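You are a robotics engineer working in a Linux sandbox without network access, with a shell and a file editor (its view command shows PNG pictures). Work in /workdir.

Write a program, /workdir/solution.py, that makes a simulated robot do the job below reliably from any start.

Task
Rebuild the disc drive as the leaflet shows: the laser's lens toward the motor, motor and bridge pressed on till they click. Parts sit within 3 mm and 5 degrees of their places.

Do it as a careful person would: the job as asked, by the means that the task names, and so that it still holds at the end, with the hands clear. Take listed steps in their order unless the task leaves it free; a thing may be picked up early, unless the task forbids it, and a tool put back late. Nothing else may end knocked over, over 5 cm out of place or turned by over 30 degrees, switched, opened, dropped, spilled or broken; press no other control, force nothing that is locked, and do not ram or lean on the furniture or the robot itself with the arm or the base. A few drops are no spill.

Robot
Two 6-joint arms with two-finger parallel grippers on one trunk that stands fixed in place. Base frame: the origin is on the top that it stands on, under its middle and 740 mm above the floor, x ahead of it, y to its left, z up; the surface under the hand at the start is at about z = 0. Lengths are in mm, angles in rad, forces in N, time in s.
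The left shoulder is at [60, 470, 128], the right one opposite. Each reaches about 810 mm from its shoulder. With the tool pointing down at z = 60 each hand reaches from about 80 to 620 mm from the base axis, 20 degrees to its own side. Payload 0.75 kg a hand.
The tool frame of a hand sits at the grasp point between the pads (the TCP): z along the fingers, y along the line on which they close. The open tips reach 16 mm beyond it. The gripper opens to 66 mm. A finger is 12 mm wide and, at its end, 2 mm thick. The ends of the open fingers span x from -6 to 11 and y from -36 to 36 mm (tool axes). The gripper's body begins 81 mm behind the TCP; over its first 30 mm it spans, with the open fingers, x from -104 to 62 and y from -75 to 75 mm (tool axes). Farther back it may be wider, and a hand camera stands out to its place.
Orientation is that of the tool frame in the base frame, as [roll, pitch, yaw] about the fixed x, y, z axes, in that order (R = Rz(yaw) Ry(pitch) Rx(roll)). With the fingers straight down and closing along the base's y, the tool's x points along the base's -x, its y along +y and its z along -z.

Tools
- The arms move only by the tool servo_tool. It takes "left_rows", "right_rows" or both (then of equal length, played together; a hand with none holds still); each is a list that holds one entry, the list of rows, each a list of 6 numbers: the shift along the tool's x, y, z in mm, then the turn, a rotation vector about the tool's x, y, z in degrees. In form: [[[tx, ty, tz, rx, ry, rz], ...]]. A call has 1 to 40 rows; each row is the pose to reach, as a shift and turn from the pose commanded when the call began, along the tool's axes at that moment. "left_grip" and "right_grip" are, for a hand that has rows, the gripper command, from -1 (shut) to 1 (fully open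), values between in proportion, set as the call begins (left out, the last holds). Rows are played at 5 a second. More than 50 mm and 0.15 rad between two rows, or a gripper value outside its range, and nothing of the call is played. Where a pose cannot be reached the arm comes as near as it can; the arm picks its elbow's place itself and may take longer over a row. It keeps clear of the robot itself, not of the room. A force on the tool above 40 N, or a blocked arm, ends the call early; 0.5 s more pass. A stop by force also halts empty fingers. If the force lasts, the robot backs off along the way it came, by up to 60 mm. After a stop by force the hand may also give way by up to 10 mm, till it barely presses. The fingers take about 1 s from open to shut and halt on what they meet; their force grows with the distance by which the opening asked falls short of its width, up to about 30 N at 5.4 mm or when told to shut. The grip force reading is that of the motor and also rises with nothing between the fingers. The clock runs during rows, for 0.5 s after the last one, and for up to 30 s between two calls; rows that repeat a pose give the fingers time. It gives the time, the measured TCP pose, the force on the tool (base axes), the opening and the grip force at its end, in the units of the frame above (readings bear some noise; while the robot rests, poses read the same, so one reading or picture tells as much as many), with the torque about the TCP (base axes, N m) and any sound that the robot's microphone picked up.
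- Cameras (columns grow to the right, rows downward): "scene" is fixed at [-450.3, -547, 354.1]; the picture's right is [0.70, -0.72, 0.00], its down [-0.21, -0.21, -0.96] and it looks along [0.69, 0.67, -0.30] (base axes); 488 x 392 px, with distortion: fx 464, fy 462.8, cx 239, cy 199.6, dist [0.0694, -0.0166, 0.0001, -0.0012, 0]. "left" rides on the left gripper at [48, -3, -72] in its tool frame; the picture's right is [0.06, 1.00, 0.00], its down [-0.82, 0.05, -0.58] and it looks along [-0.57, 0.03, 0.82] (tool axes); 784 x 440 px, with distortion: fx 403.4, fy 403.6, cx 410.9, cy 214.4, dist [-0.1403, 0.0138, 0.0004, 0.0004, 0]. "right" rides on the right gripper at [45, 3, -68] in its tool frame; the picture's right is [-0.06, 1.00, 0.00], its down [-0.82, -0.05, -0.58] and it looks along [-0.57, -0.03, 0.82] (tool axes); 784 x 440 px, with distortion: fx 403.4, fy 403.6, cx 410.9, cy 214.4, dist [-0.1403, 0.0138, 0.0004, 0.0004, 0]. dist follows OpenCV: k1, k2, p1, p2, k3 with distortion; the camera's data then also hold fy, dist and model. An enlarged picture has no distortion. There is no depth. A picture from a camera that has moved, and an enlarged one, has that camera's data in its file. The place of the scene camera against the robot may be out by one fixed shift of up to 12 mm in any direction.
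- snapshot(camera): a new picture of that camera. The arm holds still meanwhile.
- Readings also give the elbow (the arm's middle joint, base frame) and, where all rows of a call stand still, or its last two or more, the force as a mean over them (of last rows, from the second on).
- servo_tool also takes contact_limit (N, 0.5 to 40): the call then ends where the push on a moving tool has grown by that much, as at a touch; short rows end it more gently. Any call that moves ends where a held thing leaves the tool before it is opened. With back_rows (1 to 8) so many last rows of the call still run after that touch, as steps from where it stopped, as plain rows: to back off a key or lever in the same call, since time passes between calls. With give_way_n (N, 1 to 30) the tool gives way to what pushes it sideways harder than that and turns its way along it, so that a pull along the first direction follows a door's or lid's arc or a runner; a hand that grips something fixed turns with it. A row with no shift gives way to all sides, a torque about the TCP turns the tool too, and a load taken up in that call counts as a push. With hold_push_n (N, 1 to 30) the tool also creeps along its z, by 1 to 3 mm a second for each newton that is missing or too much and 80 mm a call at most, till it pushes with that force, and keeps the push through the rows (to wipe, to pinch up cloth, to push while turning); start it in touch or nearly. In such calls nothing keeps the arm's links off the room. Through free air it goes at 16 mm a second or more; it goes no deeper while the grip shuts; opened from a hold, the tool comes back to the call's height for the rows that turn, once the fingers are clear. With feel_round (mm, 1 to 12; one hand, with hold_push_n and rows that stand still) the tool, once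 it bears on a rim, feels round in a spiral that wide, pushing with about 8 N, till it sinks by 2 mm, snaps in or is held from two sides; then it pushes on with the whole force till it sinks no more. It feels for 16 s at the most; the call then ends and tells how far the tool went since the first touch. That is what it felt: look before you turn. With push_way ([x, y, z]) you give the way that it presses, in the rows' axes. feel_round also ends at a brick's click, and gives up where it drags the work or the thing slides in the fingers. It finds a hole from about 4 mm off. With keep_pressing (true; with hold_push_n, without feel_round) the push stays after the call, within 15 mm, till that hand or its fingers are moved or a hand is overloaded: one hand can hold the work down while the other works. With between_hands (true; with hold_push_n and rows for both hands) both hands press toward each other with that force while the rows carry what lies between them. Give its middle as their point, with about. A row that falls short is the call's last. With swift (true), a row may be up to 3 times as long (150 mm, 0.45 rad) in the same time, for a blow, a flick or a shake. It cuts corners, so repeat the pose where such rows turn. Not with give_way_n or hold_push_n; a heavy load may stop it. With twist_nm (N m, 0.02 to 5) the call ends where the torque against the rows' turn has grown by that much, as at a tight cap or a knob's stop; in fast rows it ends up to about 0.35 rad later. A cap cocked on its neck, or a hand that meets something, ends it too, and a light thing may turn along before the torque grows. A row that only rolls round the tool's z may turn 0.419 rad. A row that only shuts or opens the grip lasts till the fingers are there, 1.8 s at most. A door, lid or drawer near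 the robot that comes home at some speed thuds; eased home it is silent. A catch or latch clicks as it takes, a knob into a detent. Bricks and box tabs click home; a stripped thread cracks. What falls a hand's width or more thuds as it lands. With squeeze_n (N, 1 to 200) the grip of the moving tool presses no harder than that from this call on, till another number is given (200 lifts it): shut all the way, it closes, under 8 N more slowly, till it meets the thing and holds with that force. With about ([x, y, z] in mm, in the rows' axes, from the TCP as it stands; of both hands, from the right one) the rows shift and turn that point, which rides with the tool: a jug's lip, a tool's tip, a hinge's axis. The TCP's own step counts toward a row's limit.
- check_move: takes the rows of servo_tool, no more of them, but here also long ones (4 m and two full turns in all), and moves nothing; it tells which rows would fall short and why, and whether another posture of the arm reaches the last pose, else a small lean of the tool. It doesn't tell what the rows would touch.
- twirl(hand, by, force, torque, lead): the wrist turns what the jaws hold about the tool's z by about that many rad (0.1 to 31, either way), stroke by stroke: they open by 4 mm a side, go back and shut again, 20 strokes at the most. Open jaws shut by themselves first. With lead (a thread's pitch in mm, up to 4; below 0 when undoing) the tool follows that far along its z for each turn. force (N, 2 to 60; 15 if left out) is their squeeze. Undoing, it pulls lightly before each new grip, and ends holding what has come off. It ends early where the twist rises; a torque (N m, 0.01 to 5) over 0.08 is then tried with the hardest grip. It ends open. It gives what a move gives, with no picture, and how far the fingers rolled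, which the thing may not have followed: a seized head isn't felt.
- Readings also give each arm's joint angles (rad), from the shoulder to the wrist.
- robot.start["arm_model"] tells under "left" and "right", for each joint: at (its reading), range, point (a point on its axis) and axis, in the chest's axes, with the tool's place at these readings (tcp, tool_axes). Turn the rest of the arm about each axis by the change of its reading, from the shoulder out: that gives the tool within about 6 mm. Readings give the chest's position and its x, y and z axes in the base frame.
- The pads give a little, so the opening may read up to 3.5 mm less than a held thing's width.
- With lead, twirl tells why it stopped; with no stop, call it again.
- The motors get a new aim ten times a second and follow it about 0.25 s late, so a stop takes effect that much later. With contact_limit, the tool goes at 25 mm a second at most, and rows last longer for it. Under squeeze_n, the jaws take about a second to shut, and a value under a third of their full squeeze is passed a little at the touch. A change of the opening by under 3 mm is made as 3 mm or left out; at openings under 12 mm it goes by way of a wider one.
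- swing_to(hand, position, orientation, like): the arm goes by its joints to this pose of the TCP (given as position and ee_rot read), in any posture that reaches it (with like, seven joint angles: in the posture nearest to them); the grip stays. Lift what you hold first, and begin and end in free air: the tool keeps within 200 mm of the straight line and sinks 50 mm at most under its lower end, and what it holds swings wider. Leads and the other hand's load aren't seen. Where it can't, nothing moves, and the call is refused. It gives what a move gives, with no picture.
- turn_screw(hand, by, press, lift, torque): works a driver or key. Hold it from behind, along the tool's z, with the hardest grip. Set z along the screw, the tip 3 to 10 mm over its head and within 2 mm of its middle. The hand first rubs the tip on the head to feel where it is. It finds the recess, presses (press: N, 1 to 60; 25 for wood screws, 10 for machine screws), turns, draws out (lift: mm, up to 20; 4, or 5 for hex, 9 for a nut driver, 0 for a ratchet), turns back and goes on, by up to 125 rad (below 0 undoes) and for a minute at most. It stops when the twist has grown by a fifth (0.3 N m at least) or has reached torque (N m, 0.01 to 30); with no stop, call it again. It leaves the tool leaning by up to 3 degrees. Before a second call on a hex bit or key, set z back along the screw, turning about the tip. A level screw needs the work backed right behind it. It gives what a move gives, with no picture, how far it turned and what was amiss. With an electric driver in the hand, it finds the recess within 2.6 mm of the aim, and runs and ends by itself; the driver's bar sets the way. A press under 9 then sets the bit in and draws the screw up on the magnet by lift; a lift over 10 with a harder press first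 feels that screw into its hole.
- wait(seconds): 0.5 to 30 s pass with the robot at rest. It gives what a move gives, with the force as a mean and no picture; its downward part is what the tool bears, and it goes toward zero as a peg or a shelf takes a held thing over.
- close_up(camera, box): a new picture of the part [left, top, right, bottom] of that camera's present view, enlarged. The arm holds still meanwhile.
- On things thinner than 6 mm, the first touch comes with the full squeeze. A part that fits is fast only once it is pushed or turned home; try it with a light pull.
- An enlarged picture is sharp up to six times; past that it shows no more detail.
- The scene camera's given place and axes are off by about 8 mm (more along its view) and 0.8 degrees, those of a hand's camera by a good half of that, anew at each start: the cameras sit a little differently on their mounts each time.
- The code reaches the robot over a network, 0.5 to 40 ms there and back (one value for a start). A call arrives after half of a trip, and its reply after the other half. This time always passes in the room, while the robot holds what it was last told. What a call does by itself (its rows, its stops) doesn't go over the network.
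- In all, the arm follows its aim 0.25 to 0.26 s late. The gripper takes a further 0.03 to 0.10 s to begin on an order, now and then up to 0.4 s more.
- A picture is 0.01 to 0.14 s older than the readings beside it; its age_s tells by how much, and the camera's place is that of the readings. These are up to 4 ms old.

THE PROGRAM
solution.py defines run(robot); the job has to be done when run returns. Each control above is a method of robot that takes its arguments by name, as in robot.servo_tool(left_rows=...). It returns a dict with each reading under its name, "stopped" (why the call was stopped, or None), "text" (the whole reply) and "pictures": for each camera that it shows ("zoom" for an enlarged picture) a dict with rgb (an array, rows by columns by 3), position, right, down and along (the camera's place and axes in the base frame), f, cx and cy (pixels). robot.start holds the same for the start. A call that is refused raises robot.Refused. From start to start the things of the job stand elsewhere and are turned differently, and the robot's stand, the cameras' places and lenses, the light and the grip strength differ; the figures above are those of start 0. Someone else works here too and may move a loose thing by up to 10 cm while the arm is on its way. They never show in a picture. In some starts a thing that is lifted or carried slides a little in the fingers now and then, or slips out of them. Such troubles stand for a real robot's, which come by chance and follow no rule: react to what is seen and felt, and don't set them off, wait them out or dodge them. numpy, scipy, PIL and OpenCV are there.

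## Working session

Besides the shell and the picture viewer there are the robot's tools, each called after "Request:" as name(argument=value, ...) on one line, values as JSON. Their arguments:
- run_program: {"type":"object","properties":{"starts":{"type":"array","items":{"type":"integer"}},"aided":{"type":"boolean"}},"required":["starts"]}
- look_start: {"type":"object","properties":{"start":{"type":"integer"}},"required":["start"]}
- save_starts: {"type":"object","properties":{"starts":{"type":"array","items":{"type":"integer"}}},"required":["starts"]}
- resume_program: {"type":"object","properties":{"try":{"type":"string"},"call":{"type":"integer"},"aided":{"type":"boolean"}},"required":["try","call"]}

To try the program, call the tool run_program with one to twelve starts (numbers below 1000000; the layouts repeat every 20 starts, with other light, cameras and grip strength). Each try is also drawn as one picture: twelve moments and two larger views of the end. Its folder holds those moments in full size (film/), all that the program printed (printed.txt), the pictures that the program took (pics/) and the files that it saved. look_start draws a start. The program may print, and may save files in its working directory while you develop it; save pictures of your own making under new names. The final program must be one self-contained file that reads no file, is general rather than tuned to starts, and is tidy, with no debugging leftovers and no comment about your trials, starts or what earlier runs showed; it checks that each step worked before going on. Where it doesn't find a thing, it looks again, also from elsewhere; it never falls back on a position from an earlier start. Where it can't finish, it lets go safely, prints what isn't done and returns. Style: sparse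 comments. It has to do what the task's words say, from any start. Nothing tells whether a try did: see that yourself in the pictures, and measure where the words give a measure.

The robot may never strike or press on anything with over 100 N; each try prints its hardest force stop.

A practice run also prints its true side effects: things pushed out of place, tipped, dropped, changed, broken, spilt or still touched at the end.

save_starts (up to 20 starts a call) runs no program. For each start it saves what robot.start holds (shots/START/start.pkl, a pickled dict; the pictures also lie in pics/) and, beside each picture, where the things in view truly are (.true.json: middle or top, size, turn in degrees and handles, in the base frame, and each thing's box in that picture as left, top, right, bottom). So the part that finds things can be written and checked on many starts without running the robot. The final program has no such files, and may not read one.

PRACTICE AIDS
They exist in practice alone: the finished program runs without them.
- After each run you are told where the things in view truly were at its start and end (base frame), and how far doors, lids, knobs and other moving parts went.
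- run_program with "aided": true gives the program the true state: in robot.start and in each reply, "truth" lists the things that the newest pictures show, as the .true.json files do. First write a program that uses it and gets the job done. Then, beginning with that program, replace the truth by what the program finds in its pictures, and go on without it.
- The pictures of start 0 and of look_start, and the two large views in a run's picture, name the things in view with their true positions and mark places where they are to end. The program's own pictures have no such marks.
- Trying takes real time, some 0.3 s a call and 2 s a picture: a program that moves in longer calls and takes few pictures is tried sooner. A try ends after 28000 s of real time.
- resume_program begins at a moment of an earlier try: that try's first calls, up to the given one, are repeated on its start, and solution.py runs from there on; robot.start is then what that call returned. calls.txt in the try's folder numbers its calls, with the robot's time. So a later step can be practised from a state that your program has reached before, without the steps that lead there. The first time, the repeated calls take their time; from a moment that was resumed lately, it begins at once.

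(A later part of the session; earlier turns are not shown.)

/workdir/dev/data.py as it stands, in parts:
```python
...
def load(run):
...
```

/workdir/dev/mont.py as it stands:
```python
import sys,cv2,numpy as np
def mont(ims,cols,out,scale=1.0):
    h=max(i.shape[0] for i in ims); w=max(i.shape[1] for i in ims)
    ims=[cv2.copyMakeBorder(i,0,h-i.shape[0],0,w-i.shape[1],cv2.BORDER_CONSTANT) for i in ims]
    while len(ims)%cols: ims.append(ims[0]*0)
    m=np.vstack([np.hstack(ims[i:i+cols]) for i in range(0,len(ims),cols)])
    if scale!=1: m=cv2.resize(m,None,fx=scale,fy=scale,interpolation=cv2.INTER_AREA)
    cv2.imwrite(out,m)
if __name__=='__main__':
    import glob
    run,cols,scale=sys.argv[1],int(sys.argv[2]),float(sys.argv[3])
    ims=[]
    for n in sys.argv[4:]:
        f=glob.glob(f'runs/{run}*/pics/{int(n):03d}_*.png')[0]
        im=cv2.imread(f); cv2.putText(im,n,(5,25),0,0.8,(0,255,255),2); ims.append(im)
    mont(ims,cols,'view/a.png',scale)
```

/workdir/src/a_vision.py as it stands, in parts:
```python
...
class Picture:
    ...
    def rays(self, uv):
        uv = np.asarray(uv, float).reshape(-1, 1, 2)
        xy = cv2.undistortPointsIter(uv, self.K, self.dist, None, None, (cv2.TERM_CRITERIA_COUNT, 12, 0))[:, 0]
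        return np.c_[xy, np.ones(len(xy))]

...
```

```bash
cd /workdir && cat dev/m_chassis.py dev/m_parts.py dev/m_finger.py dev/b_finger.py dev/hyst.py dev/kin3.py dev/bundle.py; rm dev/fing.pkl
```

```text
from bundle import *
import pickle
def make(t):
    t=type('t',(),t); B=[];C=[];R=[]
    B+=[(-t.X,t.X,-t.Y,t.Y,t.bz,t.fl),(t.X-t.w,t.X,-t.Y,t.Y,t.fl,t.wz),(t.f0,t.f1,-t.fy,t.fy,t.bz,t.fz),(t.p0,t.p1,t.p2,t.p3,t.fl,t.pz)]
    for s in(-1,1):
        B+=[(t.f1,t.X,*sorted((s*t.Y,s*(t.Y-t.w))),t.fl,t.wz),(t.t0,t.t1,*sorted((s*t.t2,s*t.t3)),t.fl,t.tz)]
        C+=[(t.gx,s*t.gy,t.gr,t.tz,t.gz)]; R+=[(t.gx,s*t.gy,t.gt,t.gtz)]
        for y in(t.oy0,t.oy1): C+=[(s*t.ox,y,t.orr,t.fl,t.oz)]; R+=[(s*t.ox,y,t.ot,t.otz)]
        for u in(-1,1):
            B+=[(*sorted((u*t.c0,u*t.c1)),*sorted((s*t.c2,s*t.c3)),t.bz,t.cz),(*sorted((u*t.c4,u*t.c0)),*sorted((s*t.c5,s*t.c3)),t.bz,t.cz)]
    for x in(t.ix0,t.ix1): C+=[(x,t.iy,t.ir,t.fl,t.iz)]; R+=[(x,t.iy,t.it,t.itz)]
    C+=[(t.kx,t.ky,t.kr,t.pz,t.kz),(t.hx,t.hy,t.hr,t.bz,t.hz)]; R+=[(t.hx,t.hy,t.hi,t.hz)]
    B+=[(t.b0,t.b1,t.b2,t.b3,t.bz-8,t.bz)]
    return Shape(B,C,R)
th=dict(X=75,Y=85,bz=8,fl=11,w=2,wz=20,f0=-75,f1=-72,fy=85,fz=25,p0=24,p1=67.5,p2=-78,p3=-24,pz=13,t0=-32,t1=-8,t2=72.5,t3=83,tz=50.3,gx=-20,gy=77.5,gr=2.5,gz=57.5,gt=1.2,gtz=59,
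 oy0=2,oy1=42,ox=48,orr=2.5,oz=30,ot=1.2,otz=31.7,c0=75.5,c1=83.4,c2=50,c3=93.5,c4=43.5,c5=85.5,cz=14,ix0=-46,ix1=-16,iy=-46,ir=2,iz=24,it=1,itz=25.5,kx=48,ky=-58,kr=9,kz=25.4,hx=-60,hy=130,hr=14,hz=15,hi=11.5,b0=-150,b1=150,b2=-340,b3=340)
if __name__=='__main__':
    log,P=load('004'); shp=make(th); views=[]; ns=[3,5,8,11,13,16,19,21,24,26,29,31,33,118,120,122,124,127,129]
    W=pose(p=(275,-22,0))
    for n in ns:
        q=pic(P[n]); best=NO_FIT
        G=inv(q.given)@W
        for a in(0,2,4):
          for b in (0,-2,2):
            tcp=np.array(P[n]['read'][P[n]['hand']+'_position']); sh=np.array([60,-470 if P[n]['hand']=='right' else 470,0]); ax=unit(np.cross(UP,tcp-sh))
            Tc=moved(q.given,np.r_[0,0,0,ax*np.radians(a)+np.cross(ax,UP)*np.radians(b)]); G=inv(Tc)@W
            f=locate(q,shp,G,belief(20,5),40,tries=2)
            f=refine(q,shp,f.T,G,belief(20,5),scales=(8,5,3,1.8)) if f.score else f
            if f.score>best.score: best=f
        views.append([q,best.T]); g=gap(W@inv(best.T),q.given); print(n,round(best.score,2),best.count,g[:3],np.degrees(g[3:]))
    pickle.dump((ns,[v[1] for v in views]),open('/workdir/dev/ch_init.pkl','wb'))
    mont([draw(q,shp,T) for q,T in views[:6]],2,'/workdir/view/a.png')
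from bundle import *
def rect(x0,x1,y0,y1,z):
    c=[(x0,y0,z),(x1,y0,z),(x1,y1,z),(x0,y1,z)]; return [(c[i],c[i-1]) for i in range(4)]
def deck(t):
    t=type('t',(),t)
    B=[(-t.X,t.X,-t.Y,t.Y,0,t.z),(t.f0,t.f1,-t.fy,t.fy,t.z,t.fz)]+[(t.r0,t.r1,*sorted((s*t.ri,s*t.ro)),t.z,t.rz) for s in(-1,1)]
    return Shape(B,[(t.cx,0,t.cr,t.z,t.cz)],[(a*48,b*t.hy,t.hr,t.z) for a in(-1,1) for b in(-1,1)]+[(t.cx,0,t.ci,t.cz)],rect(t.g0,t.g1,-t.gy,t.gy,t.fz),blanks=[(0,44,*sorted((s*20.3,s*23.8)),5,9) for s in(-1,1)],step=1.5)
deck0=dict(X=56,Y=28,z=3,f0=10.5,f1=40.5,fy=20,fz=8,r0=-38,r1=40,ri=25.5,ro=28,rz=11,cx=-20,cr=17,cz=8,hy=20,hr=3.2,ci=14.5,g0=12.5,g1=38.5,gy=18)
def bridge(t):
    t=type('t',(),t)
    B=[(-t.X,t.X,-t.Y,t.Y,0,t.z)]+[(*sorted((s*t.ri,s*t.ro)),-t.ry,t.ry,t.z,t.rz) for s in(-1,1)]
    return Shape(B,[],[(0,t.cy,t.cr,t.z),(0,77.5,t.hr,t.z),(0,-77.5,t.hr,t.z)],step=1.5)
bridge0=dict(X=20,Y=85,z=6,ri=17.5,ro=20,ry=68,rz=11,cy=22,cr=11.8,hr=3)
def damper(t):
    t=type('t',(),t); return Shape([],[(0,0,t.r,0,t.h)],[(0,0,t.c,t.h)],step=.7)
damper0=dict(r=7,h=12,c=3.8)
def gear(t):
    t=type('t',(),t); return Shape([],[(0,0,t.r,t.z,t.h)],[(0,0,t.c,t.h)],step=.7)
gear0=dict(r=6,h=17,c=3,z=5)
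def motor(t):
    t=type('t',(),t); return Shape([],[(0,0,t.R,t.z,t.h),(0,0,t.r,0,t.z),(0,0,t.c,t.h,t.H)],[],step=1)
motor0=dict(R=13.5,r=12.5,z=14,h=17,c=7,H=18.5)
def clamp(t):
    t=type('t',(),t); return Shape([],[(0,0,t.R,t.z,t.h),(0,0,t.r,0,t.z),(0,0,t.c,t.h,t.H)],[(0,0,t.m,t.H)],step=1)
clamp0=dict(R=15,r=11,z=6,h=8.5,c=8.5,H=21,m=6)
def block(t):
    t=type('t',(),t); return Shape([(-t.X,t.X,-t.Y,t.Y,0,t.h)],[],[(t.lx,0,t.lr,t.lz)],rect(t.s0,t.s1,-t.sy,t.sy,t.sz),step=1)
block0=dict(X=11,Y=16,h=14,lx=-5,lr=4,lz=14.5,s0=3,s1=10,sy=13,sz=14.2)
from kin import *
from scipy.optimize import least_squares
def lines(t,op):
    xa,xb,ya,yb,yo,zb,cx,cy,dx,dy=t
    L=[]
    for s in(-1,1):
        P=lambda x,y,z:np.array([x,s*(op/2+y),z])
        A,O,B=P(xa,ya,16),P(xa,yo,16),P(xb,yb,zb)
        L+=[(O,P(cx,cy,-14)),(A,B),(B,P(dx,dy,-34)),(A,O)]
    return L
if __name__=='__main__':
    log,P=load('005'); ks=list(P)[-10:]
    q=Picture({**P[ks[4]],'rgb':rgb(P[ks[4]])}); M=inv(readT(P[ks[4]]['read'],'right'))@q.given
    obs={65.9:[[(259,159),(0,277)],[(265,160),(273,195)],[(273,195),(203,440)],[(259,159),(265,160)],[(558,142),(784,220)],[(553,143),(548,178)],[(548,178),(645,440)],[(553,143),(558,142)]],
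         33:[[(326,155),(82,294)],[(333,155),(340,191)],[(340,191),(291,440)],[(326,155),(333,155)],[(487,145),(700,270)],[(481,146),(479,180)],[(479,180),(557,440)],[(481,146),(487,145)]],
         17:[[(362,152),(125,288)],[(369,152),(373,188)],[(373,188),(335,440)],[(362,152),(369,152)],[(451,147),(690,262)],[(445,147),(445,182)],[(445,182),(497,440)],[(445,147),(451,147)]]}
    t0=np.array([6,-6,0,0,2,16,14,14,-16,3.])
    def f(x):
        T=inv(moved(M,x[10:])); r=[]
        for op,o in obs.items():
            for (a,b),uv in zip(lines(x[:10],op),o):
                n=unit(np.cross(apply(T,a),apply(T,b))); r+=list(q.rays(uv)@n*400)
        return np.r_[r,(x[:10]-t0)*[.1,.1,.1,.1,.1,1,.01,.01,.01,.01],x[10:13]/3,np.degrees(x[13:])/.3]
    s=least_squares(f,np.r_[t0,np.zeros(6)],loss='soft_l1'); print(s.x,s.fun.round(1))
    t=s.x[:10]
    V=[]
    for h,kk in(('right',ks[:5]),('left',ks[5:])):
        g=[]
        for n in kk:
            if P[n]['read'][h+'_opening']<5: continue
            q=Picture({**P[n],'rgb':rgb(P[n])}); g.append((q,P[n]['read'][h+'_opening']))
        V.append([inv(readT(P[n]['read'],h))@q.given,g[::-1]])
    for s in range(20):
        d=pickle.load(open(f'../shots/{s}/start.pkl','rb'))
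        for h in('left','right'):
            q=Picture(d['pictures'][h]); V.append([inv(readT(d,h))@q.given,[(q,65.9)]])
    pickle.dump((t,V),open('fing.pkl','wb'))
from m_finger import *
t,V=pickle.load(open('fing.pkl','rb'))
for v in V:
    G=inv(v[0]); best=NO_FIT; q,op=v[1][0]; shp=Shape(lines=lines(t,op),step=1.0)
    for d in(-6,0,6):
        f=locate(q,shp,moved(G,np.r_[0,0,d,0,0,0]),belief(6,.3),40,tries=2)
        if f.score: f=refine(q,shp,f.T,G,belief(6,.3),scales=(12,8,5,3,1.8))
        if f.score>best.score: best=f
    v.append(best.T); v.append(best.score)
print(np.array([v[3] for v in V]))
for scale in(6,4,3,2,2):
  for it in range(2):
    S=np.eye(10)*.01; g=np.zeros(10); keep=[]; S[5,5]+=1e4
    for v in V:
        G=inv(v[0]); T=v[2]; 
        # prior on the camera's place in the tool frame
        e=gap(inv(T),v[0]); Je=np.array([(gap(inv(moved(T,np.eye(6)[i]*1e-4)),v[0])-e)/1e-4 for i in range(6)]).T; Pm=belief(3.5,.3)
        A=Je.T@Pm@Je; b=Je.T@Pm@e; B=np.zeros((6,10)); sc=[]
        for q,op in v[1]:
            shp=Shape(lines=lines(t,op),step=1.0); o=Outline(q,shp,T); o.seek(T,scale+2); r,w,Jp=o.misfit(T,scale); Jt=np.zeros((len(r),10))
            for j in range(10):
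                a=Shape(lines=lines(t+np.eye(10)[j]*1e-3,op),step=1.0).points
                if len(a)==len(shp.points): Jt[:,j]=(Jp[:,:3]*((a[o.index]-o.P)@T[:3,:3].T)).sum(1)/1e-3
            A=A+Jp.T@(Jp*w[:,None]); B+=Jp.T@(Jt*w[:,None]); b=b+Jp.T@(w*r); S+=Jt.T@(Jt*w[:,None]); g+=Jt.T@(w*r); sc.append(w.mean())
        Ai=np.linalg.inv(A); S-=B.T@Ai@B; g-=B.T@Ai@b; keep.append((Ai,B,b)); v[3]=np.mean(sc)
    d=-np.linalg.solve(S,g); t=t+d
    for v,(Ai,B,b) in zip(V,keep): v[2]=moved(v[2],-Ai@(b+B@d))
print(t,np.sqrt(np.diag(np.linalg.inv(S)))); print(np.array([v[3] for v in V]))
E=np.array([gap(inv(v[2]),v[0]) for v in V]); E[:,3:]=np.degrees(E[:,3:]); print(E[:2],E.mean(0),E.std(0)); print(np.array([inv(v[2])[:3,3] for v in V]).std(0),np.array([v[0][:3,3] for v in V]).std(0))
pickle.dump((t,V),open('fing2.pkl','wb'))
mont([draw(V[i][1][k][0],Shape(lines=lines(t,V[i][1][k][1]),step=1.0),V[i][2],s=1) for i,k in((0,0),(0,1),(1,1),(int(np.argmin([v[3] for v in V])),0))],2,'/workdir/view/a.png')
from kin import *
log,P=load('005'); st=log[0][2]; h='right'
k=Kin(st['arm_model'][h],np.array([0,0,128.]))
C=readT(st,h); rows=[]
for name,kw,r in log[1:]:
    if name=='servo_tool' and 'right_rows' in kw:
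        d=np.array(kw['right_rows'][0][-1]); C=C@pose(rot(np.radians(d[3:])),d[:3])
    if 'right_position' in r:
        q=ik(k,readT(r,h),readq(r,h)); qc=ik(k,C,q); tau=k.jac(q).T@np.r_[np.array(r['right_ft_force'])/1000,r['right_ft_torque']]
        rows.append((q,qc,tau,readq(r,h)))
q,qc,tau,qr=[np.array(x) for x in zip(*rows)]
print((q[:3]-qc[:3])*1000, (qr-q).std(0)*1000)
W=600;H=420; ims=[]
for j in range(6):
    im=np.full((H,W,3),255,np.uint8); x=(qc[2:,j]-qc[2,j])*1000; y=(qc[2:,j]-q[2:,j])*1000
    x=np.arange(len(y))*6+10
    for g in range(-30,31,5): cv2.line(im,(0,H//2-g*8),(W,H//2-g*8),(220,220,220)); cv2.putText(im,str(g),(0,H//2-g*8),0,.35,(0,0,0))
    dq=np.diff(q[1:,j])*1000
    for i in range(len(y)):
        cv2.circle(im,(int(x[i]),int(H//2-y[i]*8)),3,(0,160,0) if dq[i]>.7 else (0,0,255) if dq[i]<-.7 else (150,150,150),-1)
        if i: cv2.line(im,(int(x[i-1]),int(H//2-y[i-1]*8)),(int(x[i]),int(H//2-y[i]*8)),(120,120,120))
    ims.append(im)
    print(j,'kp',np.polyfit(qc[3:,j]-q[3:,j],tau[3:,j],1),np.corrcoef(qc[3:,j]-q[3:,j],tau[3:,j])[0,1])
mont(ims,2,'/workdir/view/a.png')
from kin import *
from scipy.optimize import least_squares
log,P=load('004'); th,ns,Ts=pickle.load(open('ch_fit.pkl','rb')); W=pose(p=(275,-22,0)); st=log[0][2]
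t,V=pickle.load(open('fing2.pkl','rb')); MOUNT=dict(right=inv(V[0][2]),left=inv(V[1][2]))
FIT={}
for h in('right','left'):
    k=Kin(st['arm_model'][h],np.array([0,0,128.])); D=[]
    for n,T in zip(ns,Ts):
        p=P[n]
        if p['hand']!=h or p['zoom']: continue
        q=readq(p['read'],h); Tr=readT(p['read'],h)
        prev=[r for _,_,r in log[:p['call']-1] if 'left_position' in r][-1]
        D.append((n,q,Tr,W@inv(T),np.sign(q-readq(prev,h))))
    def model(x,q,Tr,k=k,h=h):
        return moved(k.fk(q+np.radians(x[:6]))@inv(k.fk(q))@Tr,np.r_[x[12:15],0,0,0])@moved(MOUNT[h],np.r_[x[6:9],np.radians(x[9:12])])
    def res(x): 
        return np.array([gap(model(x,q,Tr)@inv(MOUNT[h]),true@inv(MOUNT[h])) for n,q,Tr,true,sg in D])*[1,1,1,57.3,57.3,57.3]
    s=least_squares(lambda x:np.r_[(res(x)/[.7,.7,.7,.2,.2,.2]).ravel(),x[:6]/3,x[6:9]/1,x[9:12]/.4,x[12:15]/1],np.zeros(15),loss='soft_l1')
    FIT[h]=(lambda p,x=s.x,model=model,h=h: model(x,readq(p['read'],h),readT(p['read'],h)))
    if __name__=='__main__':
        print(h,s.x)
        for d,r in zip(D,res(s.x)): print(d[0],d[1],d[4].astype(int),r,log[P[d[0]]['call']-1][2]['time_s'],P[d[0]]['age_s'])
import sys; sys.path[:0]=['/workdir/dev','/workdir/src']
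from data import load,rgb
from a_vision import *
from mont import mont
np.set_printoptions(precision=2,suppress=True,linewidth=170)
def pic(p):
    rgb(p); q=Picture(p)
    if not p['zoom']:
        m=np.zeros(q.covered.shape,np.uint8); dy=(-18,-25) if p['hand']=='right' else (0,0)
        if p['hand']=='right': polys=[[(0,270),(265,148),(283,195),(210,440),(0,440)],[(548,132),(784,225),(784,440),(635,440),(538,180)]]
        else: polys=[[(0,185),(282,110),(290,160),(200,440),(0,440)],[(530,124),(784,205),(784,440),(600,440),(520,165)]]
        for a in polys: cv2.fillPoly(m,[np.array(a)],1)
        q.covered=m>0
    return q
def draw(q,shape,T,others=(),s=1,crop=None,im=None):
    if im is None:
        im=cv2.resize((255*(q.rgb[:,:,::-1]/255.)**0.7).astype(np.uint8),None,fx=s,fy=s,interpolation=cv2.INTER_CUBIC)
    o=Outline(q,shape,T,others)
    if len(o.P)<2: return im
    o.seek(T,3); r,w,J=o.misfit(T,1.8); uv,n=o.drawn(T)
    for (u,v),ww in zip(uv,w):
        cv2.circle(im,(int(((u+.5)*s-.5)*16),int(((v+.5)*s-.5)*16)),12,(0,255,0) if ww>0.3 else (0,0,255),-1,cv2.LINE_AA,4)
    if crop:
        a=np.maximum((uv.min(0)-crop)*s,0).astype(int); b=((uv.max(0)+crop)*s).astype(int); im=im[a[1]:b[1],a[0]:b[0]]
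    return im
def bundle(make,th,free,views,scales=(4,3,2,1.8,1.8),pw=None,others=None):
    """views: list of [picture,T]"""
    th=dict(th); th0=dict(th); nf=len(free)
    for scale in scales:
        shp=make(th); alt=[make({**th,k:th[k]+0.002}) for k in free]
        for it in range(2):
          if it: shp=make(th); alt=[make({**th,k:th[k]+0.002}) for k in free]
          S=np.eye(nf)*0.5; g=0.5*np.array([th[k]-th0[k] for k in free]); keep=[]
          for i,v in enumerate(views):
            q,T=v[:2]; o=Outline(q,shp,T,v[2] if len(v)>2 else ()); o.seek(T,scale+2); r,w,J=o.misfit(T,scale); eye=inv(T)[:3,3]
            Jt=np.zeros((len(r),nf))
            n0=len(shp.edges(eye)[0])
            for j,a in enumerate(alt):
                Pa=a.edges(eye)[0]
                if len(Pa)==n0: Jt[:,j]=(J[:,:3]*((Pa[o.index]-o.P)@T[:3,:3].T)).sum(1)/0.002
            A=J.T@(J*w[:,None])+belief(30,10 if pw is None else pw); B=J.T@(Jt*w[:,None]); b=J.T@(w*r); Ai=np.linalg.inv(A)
            S+=Jt.T@(Jt*w[:,None])-B.T@Ai@B; g+=Jt.T@(w*r)-B.T@Ai@b; keep.append((Ai,B,b,w.mean()))
          d=-np.linalg.solve(S,g) if nf else np.zeros(0)
          for k,x in zip(free,d): th[k]+=x
          for v,(Ai,B,b,_) in zip(views,keep): v[1]=moved(v[1],-Ai@(b+B@d))
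    sd=np.sqrt(np.diag(np.linalg.inv(S))) if nf else []
    print('scores',np.array([k[3] for k in keep]))
    print(', '.join(f'{k}={th[k]:.2f}({s:.2f})' for k,s in zip(free,sd)))
    return th
```

View /workdir/start0/pics/000_scene.png

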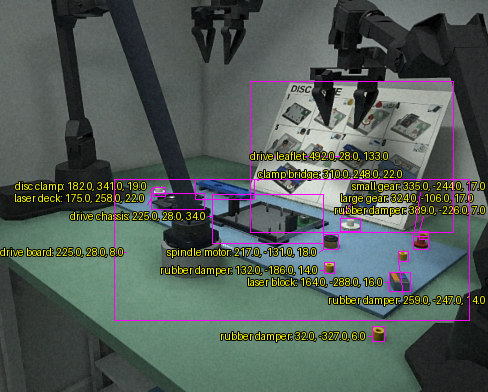

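```bash
cd /workdir && ls runs/004_start3 runs/004_start3/pics | head -150 | tr '\n' ' '; python3 -c "
import json
t=json.load(open('shots/3/pics/000_scene.true.json')) if 0 else None
import glob
print(glob.glob('shots/3/*')+glob.glob('shots/3/pics/*'))
"; cat shots/3/pics/*scene*.true.json | head -c 3500
```

```text
runs/004_start3: calls.txt film film.png log.pkl pics printed.txt solution.py  runs/004_start3/pics: 000_left.json 000_left.png 000_right.json 000_right.png 000_scene.json 000_scene.png 003_right.json 003_right.png 005_right.json 005_right.png 008_right.json 008_right.png 009_zoom.json 009_zoom.png 011_right.json 011_right.png 013_right.json 013_right.png 016_right.json 016_right.png 017_zoom.json 017_zoom.png 019_right.json 019_right.png 021_right.json 021_right.png 024_right.json 024_right.png 026_right.json 026_right.png 029_right.json 029_right.png 031_right.json 031_right.png 033_right.json 033_right.png 037_right.json 037_right.png 038_zoom.json 038_zoom.png 040_right.json 040_right.png 041_zoom.json 041_zoom.png 044_right.json 044_right.png 045_zoom.json 045_zoom.png 047_right.json 047_right.png 048_zoom.json 048_zoom.png 051_right.json 051_right.png 052_zoom.json 052_zoom.png 054_right.json 054_right.png 055_zoom.json 055_zoom.png 058_right.json 058_right.png 059_zoom.json 059_zoom.png 061_right.json 061_right.png 062_zoom.json 062_zoom.png 065_right.json 065_right.png 066_zoom.json 066_zoom.png 068_right.json 068_right.png 069_zoom.json 069_zoom.png 073_left.json 073_left.png 075_left.json 075_left.png 076_zoom.json 076_zoom.png 079_left.json 079_left.png 081_left.json 081_left.png 082_zoom.json 082_zoom.png 084_left.json 084_left.png 087_left.json 087_left.png 089_left.json 089_left.png 092_left.json 092_left.png 094_left.json 094_left.png 095_zoom.json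 095_zoom.png 097_left.json 097_left.png 100_left.json 100_left.png 101_zoom.json 101_zoom.png 103_left.json 103_left.png 106_left.json 106_left.png 108_left.json 108_left.png 111_left.json 111_left.png 112_zoom.json 112_zoom.png 114_left.json 114_left.png 115_zoom.json 115_zoom.png 118_left.json 118_left.png 120_left.json 120_left.png 122_left.json 122_left.png 124_left.json 124_left.png 127_left.json 127_left.png 129_left.json 129_left.png ['shots/3/start.pkl', 'shots/3/pics', 'shots/3/pics/000_scene.png', 'shots/3/pics/000_left.json', 'shots/3/pics/000_left.png', 'shots/3/pics/000_scene.json', 'shots/3/pics/000_scene.true.json', 'shots/3/pics/000_right.true.json', 'shots/3/pics/000_right.png', 'shots/3/pics/000_left.true.json', 'shots/3/pics/000_right.json']
{"time_s": 0.0, "things": [{"name": "rubber damper", "centre": [237.0, -231.0, 14.0], "size": [14.0, 14.0, 12.0], "yaw": 133.0, "tilt": 0, "foot_top_z": [8.0, 20.0], "box": [291, 194, 296, 199]}, {"name": "rubber damper", "centre": [441.0, -252.0, 7.0], "size": [14.0, 14.0, 12.0], "yaw": -79.0, "tilt": 90, "foot_top_z": [-3.0, 16.0]}, {"name": "rubber damper", "centre": [73.0, -256.0, 6.0], "size": [14.0, 14.0, 12.0], "yaw": -98.0, "tilt": 0, "foot_top_z": [0.0, 12.0], "box": [311, 239, 316, 245]}, {"name": "rubber damper", "centre": [165.0, -306.0, 14.0], "size": [14.0, 14.0, 12.0], "yaw": -69.0, "tilt": 0, "foot_top_z": [8.0, 20.0], "box": [319, 211, 324, 215]}, {"name": "laser deck", "centre": [225.0, 208.0, 22.0], "size": [56.0, 112.0, 11.0], "yaw": -90.0, "tilt": 0, "foot_top_z": [16.0, 27.0], "box": [156, 195, 176, 226]}, {"name": "laser block", "centre": [370.0, -347.0, 16.0], "size": [32.0, 22.0, 15.0], "yaw": 26.0, "tilt": 0, "foot_top_z": [8.0, 23.0], "box": [311, 159, 322, 168]}, {"name": "large gear",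 "centre": [292.0, -171.0, 17.0], "size": [36.0, 36.0, 17.0], "yaw": 79.0, "tilt": 0, "foot_top_z": [8.0, 25.0], "box": [269, 181, 280, 190]}, {"name": "small gear", "centre": [305.0, -359.0, 17.0], "size": [23.0, 23.0, 17.0], "yaw": 90.0, "tilt": 0, "foot_top_z": [8.0, 25.0], "box": [321, 174, 328, 181]}, {"name": "disc clamp", "centre": [170.0, 148.0, 19.0], "size": [30.0, 30.0, 21.0], "yaw": -2.0, "tilt": 0, "foot_top_z": [8.0, 29.0], "box": [180, 219, 190, 229]}, {"name": "spindle motor", "centre": [294.0, -288.0, 18.0], "size": [27.0, 27.0, 20.0], "yaw": -5.0, "tilt": 0, "foot_top_z": [8.0, 29.0], "box": [302, 177, 311, 186]}, {"name": "clamp bridge", "centre": [360.0, 198.0, 22.0], "size": [170.0, 40.0, 11.0], "yaw": -90.0, "tilt": 0, "foot_top_z": [16.0, 27.0], "box": [147, 170, 196, 184]}, {"name": "drive chassis", "centre": [275.0, -22.0, 34.0], "size": [170.0, 150.0, 51.0], "yaw": -90.0, "tilt": 0, "foot_top_z": [8.0, 59.0], "box": [209, 172, 261, 214]}, {"name": "drive board", "centre": [275.0, -22.0, 8.0], "size": [680.0, 300.0, 16.0], "yaw": -90.0, "tilt": 0, "foot_top_z": [0.0, 16.0], "box": [129, 153, 341, 244]}, {"name": "drive leaflet", "centre": [542.0, -22.0, 133.0], "size": [420.0, 193.0, 265.0], "yaw": -90.0, "tilt": 0, "foot_top_z": [0.0, 265.0], "box": [155, 60, 286, 161]}, {"name": "yellow cloth", "centre": [349.0, -513.0, 26.0], "corners": [[278.0, -568.0, 6.0], [382.0, -632.0, 14.0], [394.0, -437.0, 4.0], [341.0, -408.0, 1.0]], "top_z": 83.0, "own_corners": [[350.0, -531.0, 1.0], [341.0, -408.0, 1.0], [327.0, -593.0, 15.0], [370.0, -627.0, 1.0]], "lies_open": 0.2, "box": [333, 149, 391, 180]}]}
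```

```bash
cd /workdir && python3 dev/mont.py 004 2 1 3 13 37 58 73 118 && ls runs/003_start3/pics | tr '\n' ' '; cat runs/004_start3/solution.py | sed -n 38,100p
```

```text
000_left.json 000_left.png 000_right.json 000_right.png 000_scene.json 000_scene.png 004_scene.json 004_scene.png 005_zoom.json 005_zoom.png 006_zoom.json 006_zoom.png 007_zoom.json 007_zoom.png 008_zoom.json 008_zoom.png 009_zoom.json 009_zoom.png 010_zoom.json 010_zoom.png 011_zoom.json 011_zoom.png 012_zoom.json 012_zoom.png 015_zoom.json 015_zoom.png 016_zoom.json 016_zoom.png 017_zoom.json 017_zoom.png         return s.r.snapshot(camera=h)
def run(robot):
    robot=Logged(robot)
    try:
        a=A(robot)
        a.go('left',[320,250,220],down(0))
        C=[275,-22,12]
        for yaw,pitch,dist in ((0,-15,260),(0,0,240),(0,20,250),(45,0,230),(90,-10,240),(90,20,250),(135,0,240),(180,0,240),(180,15,250),(90,0,300),(0,0,320),(-45,0,240),(-80,0,240)):
            a.view('right',C,yaw,pitch,dist)
            if pitch==20: robot.close_up(camera='right',box=[270,50,550,207])
        a.go('right',[300,-200,200],down(0))
        for T,yaw,pitch,dist in (([292,-171,17],0,0,150),([292,-171,17],60,25,170),([294,-288,17],0,0,150),([294,-288,17],60,25,170),([305,-359,17],0,0,150),([305,-359,17],60,25,170),([370,-347,17],0,0,150),([370,-347,17],60,25,170),([237,-231,14],0,0,150),([237,-231,14],60,25,170)):
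            a.view('right',T,yaw,pitch,dist)
            robot.close_up(camera='right',box=[300,70,520,194])
        a.go('right',[300,-280,200],down(0))
        for T in ([225,208,22],[360,198,22]):
            for yaw,pitch,dist in ((0,-10,190),(0,20,200),(-90,0,190),(-90,25,200),(-170,0,190),(-45,0,190),(60,0,190)):
                a.view('left',T,yaw,pitch,dist)
                if pitch>=20: robot.close_up(camera='left',box=[270,50,550,207])
        for T,yaw,pitch,dist in (([170,148,19],0,0,150),([170,148,19],-90,25,170)):
            a.view('left',T,yaw,pitch,dist)
            robot.close_up(camera='left',box=[300,70,520,194])
        for yaw,pitch,dist in ((0,0,260),(-45,0,240),(-90,0,240),(-90,20,250),(-135,0,240),(45,0,240)):
            a.view('left',C,yaw,pitch,dist)
    finally:
        robot.save()
```

View /workdir/view/a.png

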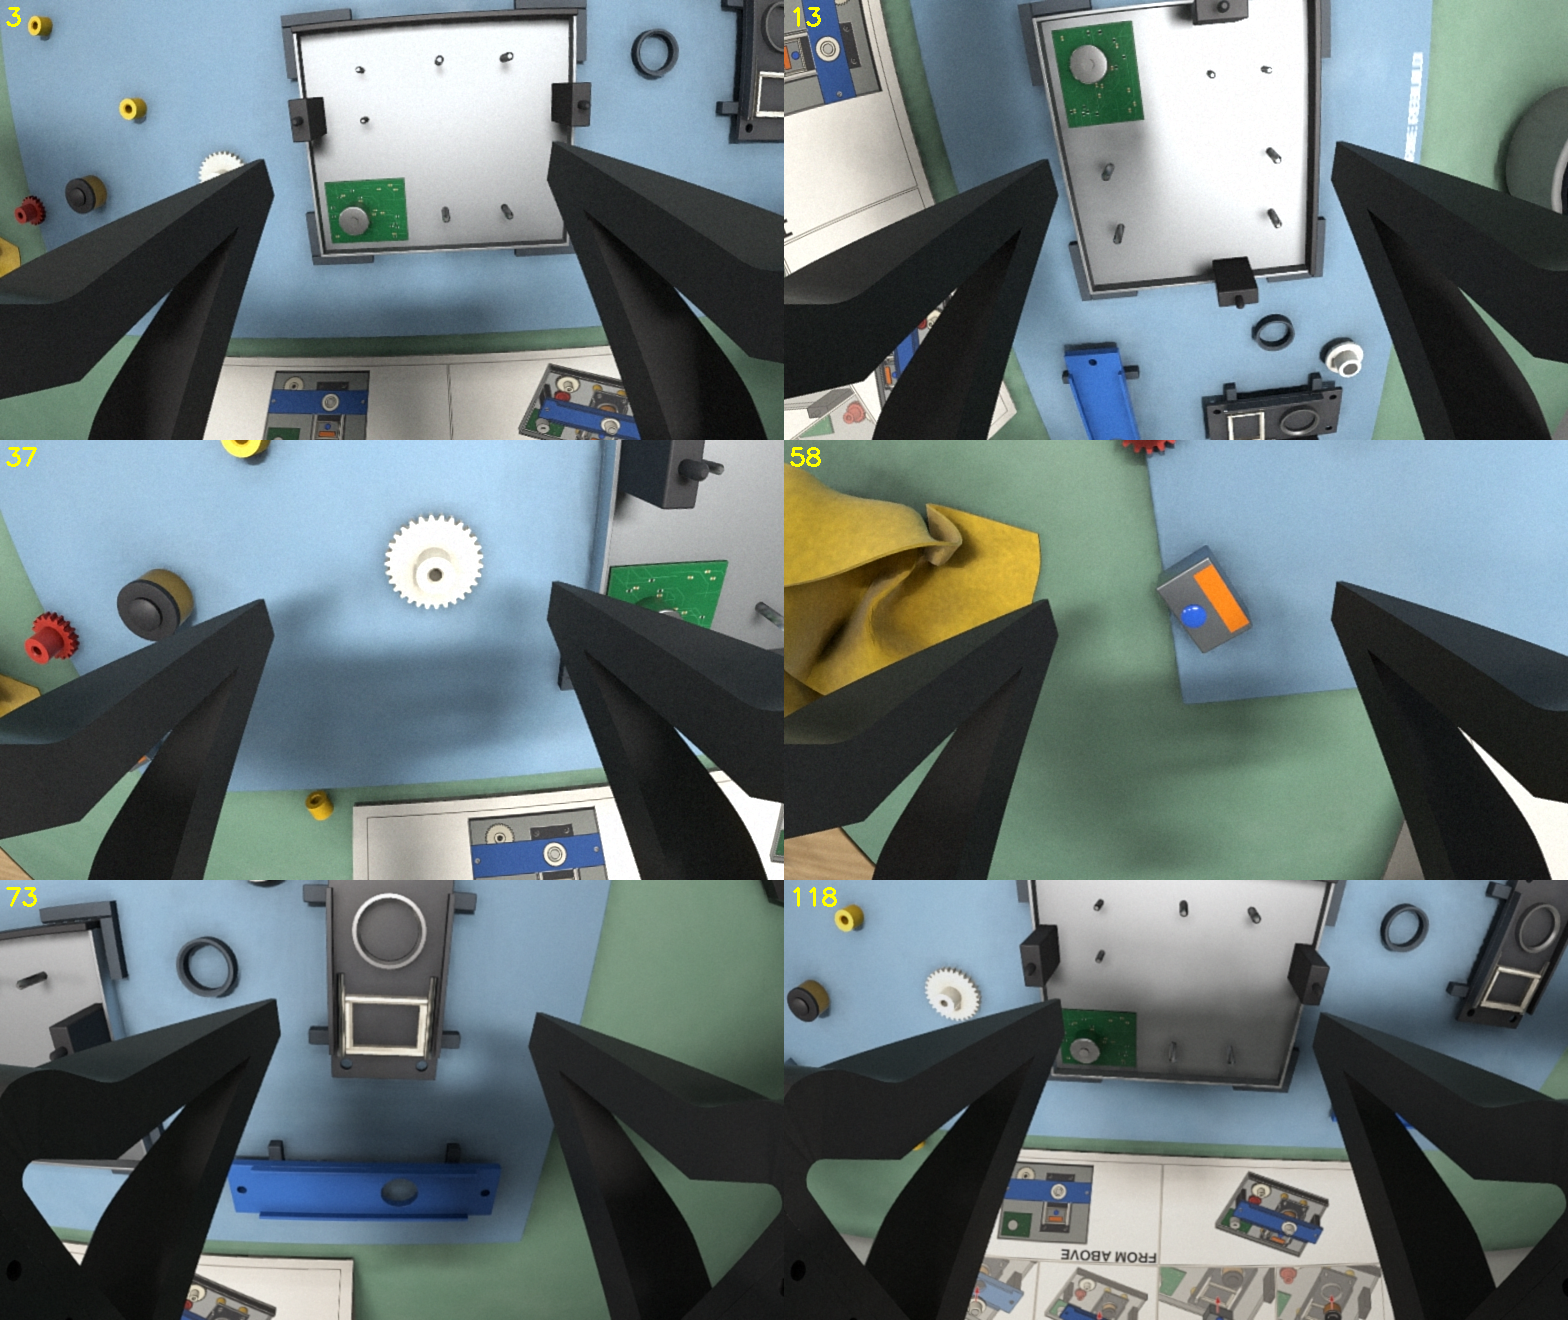

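```bash
cd /workdir && python3 - <<'E'
import sys; sys.path[:0]=['dev']
from m_finger import *
import os
os.chdir('dev')
t,V=pickle.load(open('fing2.pkl','rb'))
print(np.round(t,2).tolist())
small=[(v[0],v[2],v[3]) for v in V]
pickle.dump((t,small),open('fing3.pkl','wb'))
log,P=load('005'); ks=list(P)[-10:]
ims=[]
for n in (ks[1],ks[3],ks[6],ks[8]):
    im=(255*(rgb(P[n])[:,:,::-1]/255.)**0.6).astype(np.uint8).copy()
    for x in range(0,784,100): cv2.line(im,(x,0),(x,8),(0,0,255)); 
    for y in range(0,440,100): cv2.line(im,(0,y),(8,y),(0,0,255))
    ims.append(im)
mont(ims,2,'/workdir/view/a.png')
st=log[0][2]; print(st['arm_model']['right']['range'], st['arm_model']['left']['range'])
print([r for n,k,r in log if n=='servo_tool'][-1]['text'])
print([k for k in [r for n,k,r in log if n=='servo_tool'][-1]])
E
rm dev/fing2.pkl; sed -i "s/t,V=pickle.load(open('fing2.pkl','rb')); MOUNT=dict(right=inv(V\[0\]\[2\]),left=inv(V\[1\]\[2\]))/t,V=pickle.load(open('fing3.pkl','rb')); MOUNT=dict(right=inv(V[0][1]),left=inv(V[1][1]))/" dev/kin3.py
```

```text
[7.64, -2.06, 0.09, -0.13, 1.65, 15.49, 13.66, 14.66, -20.14, 4.94]
[[-3.05433, 3.05433], [-1.81514, 1.22173], [0.0, 0.0], [0.03491, 3.10669], [-3.05433, 3.05433], [-1.8326, 2.19911], [-3.05433, 3.05433]] [[-3.05433, 3.05433], [-1.81514, 1.22173], [0.0, 0.0], [0.03491, 3.10669], [-3.05433, 3.05433], [-1.8326, 2.19911], [-3.05433, 3.05433]]
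time_s: 122.6
left_position: [319.7, 249.9, 220.6]
left_ee_rot: [-3.136, -0.002, -3.138]
left_ft_force: [-1.3, -0.3, -0.8]
left_mean force: [-0.23, -0.2, -0.68]
left_ft_torque: [-0.1, -0.11, 0.03]
left_opening: 65.9
left_grasp_force: 0.0
left_joint angles: [0.7, -0.065, 0.0, 1.672, 0.005, 1.532, 0.703]
left_elbow: [90.9, 443.9, 430.9]
right_position: [271.6, -5.7, 70.1]
right_ee_rot: [-3.138, 0.005, -2.086]
right_ft_force: [0.4, 1.4, 0.2]
right_mean force: [0.74, 1.97, 0.5]
right_ft_torque: [-0.09, 0.04, 0.01]
right_opening: 65.9
right_grasp_force: 0.1
right_joint angles: [1.145, 0.599, 0.0, 1.215, -0.003, 1.323, 0.089]
right_elbow: [150.0, -270.9, 342.0]
left joints allow a turn about the tool's z of: [3.665, -2.269]
chest position: [-0.1, 0.1, 128.1]
chest axes: [[1.0, 0.0, 0.0], [0.0, 1.0, 0.0], [0.0, 0.0, 1.0]]
head pan, tilt: [-0.096, 1.073]
['stopped', 'text', 'time_s', 'left_position', 'left_ee_rot', 'left_ft_force', 'left_mean force', 'left_ft_torque', 'left_opening', 'left_grasp_force', 'left_joint angles', 'left_elbow', 'right_position', 'right_ee_rot', 'right_ft_force', 'right_mean force', 'right_ft_torque', 'right_opening', 'right_grasp_force', 'right_joint angles', 'right_elbow', "left joints allow a turn about the tool's z of", 'chest position', 'chest axes', 'head pan, tilt', 'pictures']
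```

View /workdir/view/a.png

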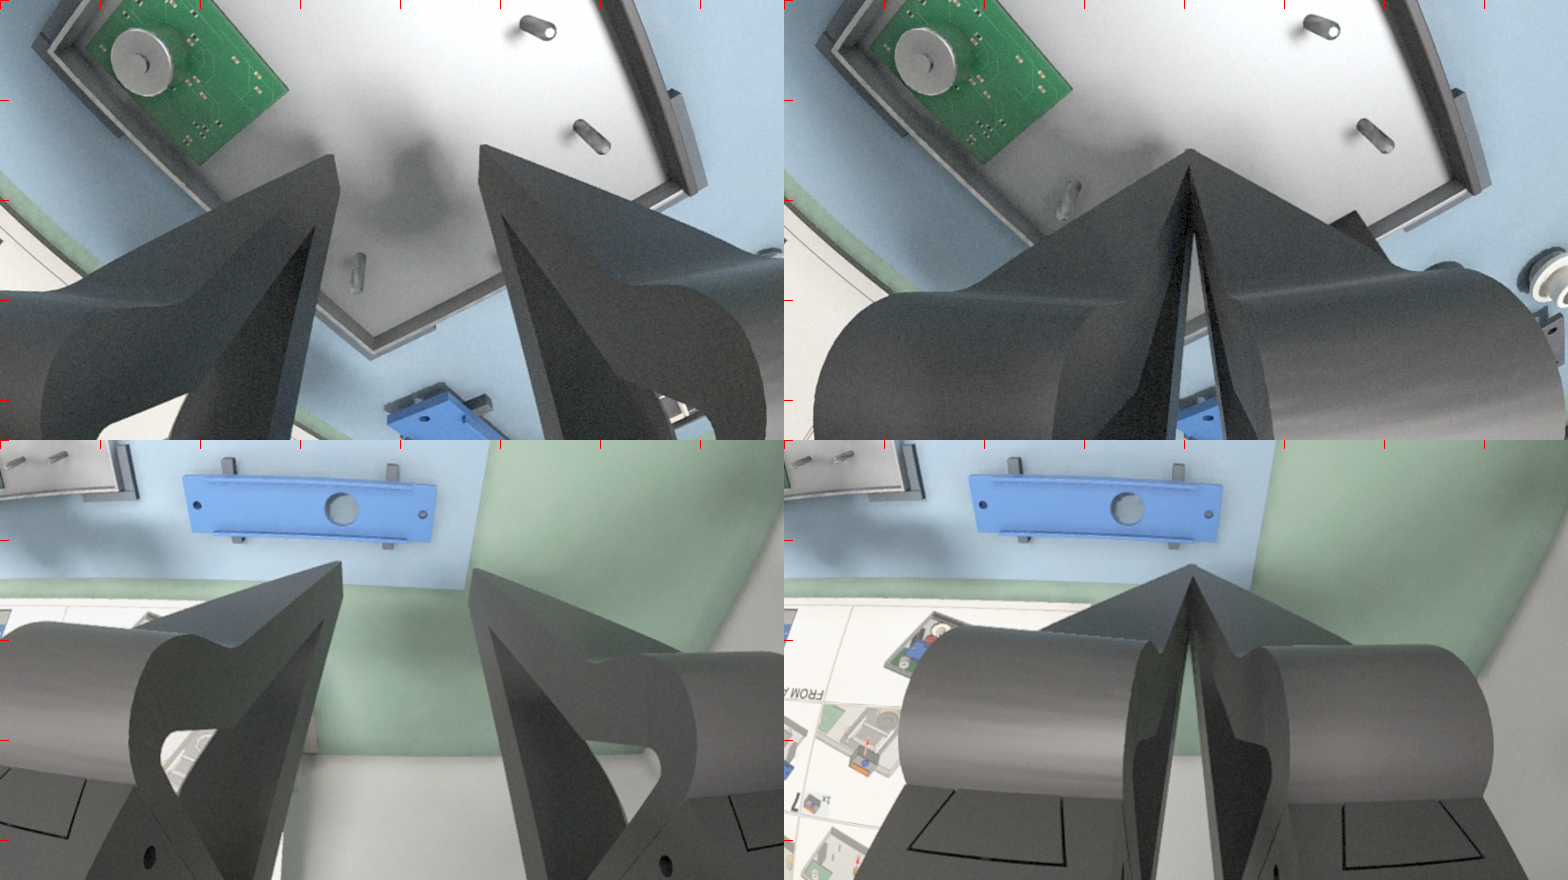

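```bash
cd /workdir/dev && python3 - <<'E'
from kin import *
t,V=pickle.load(open('fing3.pkl','rb'))
log,P=load('005'); ks=list(P)[-10:]
L=[]
for n,v,uv in((ks[3],V[0],[(150,291),(660,268)]),(ks[8],V[1],[(200,187),(620,205)])):
    q=Picture({**P[n],'rgb':rgb(P[n])}); M=inv(v[1]); print(M[:3,3])
    d=q.rays(uv)@M[:3,:3].T; L.append((M[:3,3],d))
for i in range(2):
    (a,da),(b,db)=L
    A=np.array([da[i][[0,2]],-db[i][[0,2]]]).T; s=np.linalg.solve(A,(b-a)[[0,2]]); print(a+s[0]*da[i],b+s[1]*db[i])
print(np.array([inv(v[1])[:3,3] for v in V]).min(0),np.array([inv(v[1])[:3,3] for v in V]).max(0))
for s in range(0,20,3):
    d=pickle.load(open(f'../shots/{s}/start.pkl','rb'))
    print(s,[np.round(d[h+k],3) for h in('left','right') for k in('_position','_ee_rot')],d['arm_model']['right']['point'][1])
E
```

```text
[ 47.2    3.88 -66.48]
[ 46.62  -3.17 -78.74]
[ 23.94 -21.07 -42.95] [ 23.94 -23.72 -42.95]
[ 24.03  23.2  -43.06] [ 24.03  22.28 -43.06]
[ 39.16  -5.61 -79.  ] [ 55.31   6.96 -63.07]
0 [array([274.4, 224.4, 334.4]), array([ 3.13, -0.01, -3.14]), array([350.1, -49.3, 218.4]), array([-3.13, -0.01, -3.14])] [60.0, -470.0, 0.0]
3 [array([336.6, 104.9, 240. ]), array([ 3.13, -0.01,  3.14]), array([ 319.5, -149.4,  240.2]), array([-3.13, -0.01, -3.14])] [60.0, -470.0, 0.0]
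6 [array([419.7, 293.8, 219.1]), array([ 3.13, -0.01,  3.14]), array([278.5, -77.5, 252.7]), array([-3.13, -0.01, -3.14])] [60.0, -470.0, 0.0]
9 [array([366.9, 198.5, 219.6]), array([ 3.13, -0.01,  3.14]), array([ 335.2, -110.6,  246.5]), array([-3.13, -0.01, -3.14])] [60.0, -470.0, 0.0]
12 [array([322.7, 142.3, 219.5]), array([ 3.13, -0.01,  3.14]), array([ 318.5, -151.1,  255.4]), array([-3.13, -0.01, -3.13])] [60.0, -470.0, 0.0]
15 [array([275. ,  86.6, 276.6]), array([ 3.13, -0.01,  3.14]), array([ 319.4, -149.9,  219.2]), array([-3.13, -0.01, -3.14])] [60.0, -470.0, 0.0]
18 [array([341.7,  85.8, 218.4]), array([ 3.13, -0.01,  3.14]), array([ 312.9, -163.1,  265.7]), array([-3.13, -0.01, -3.14])] [60.0, -470.0, 0.0]
```

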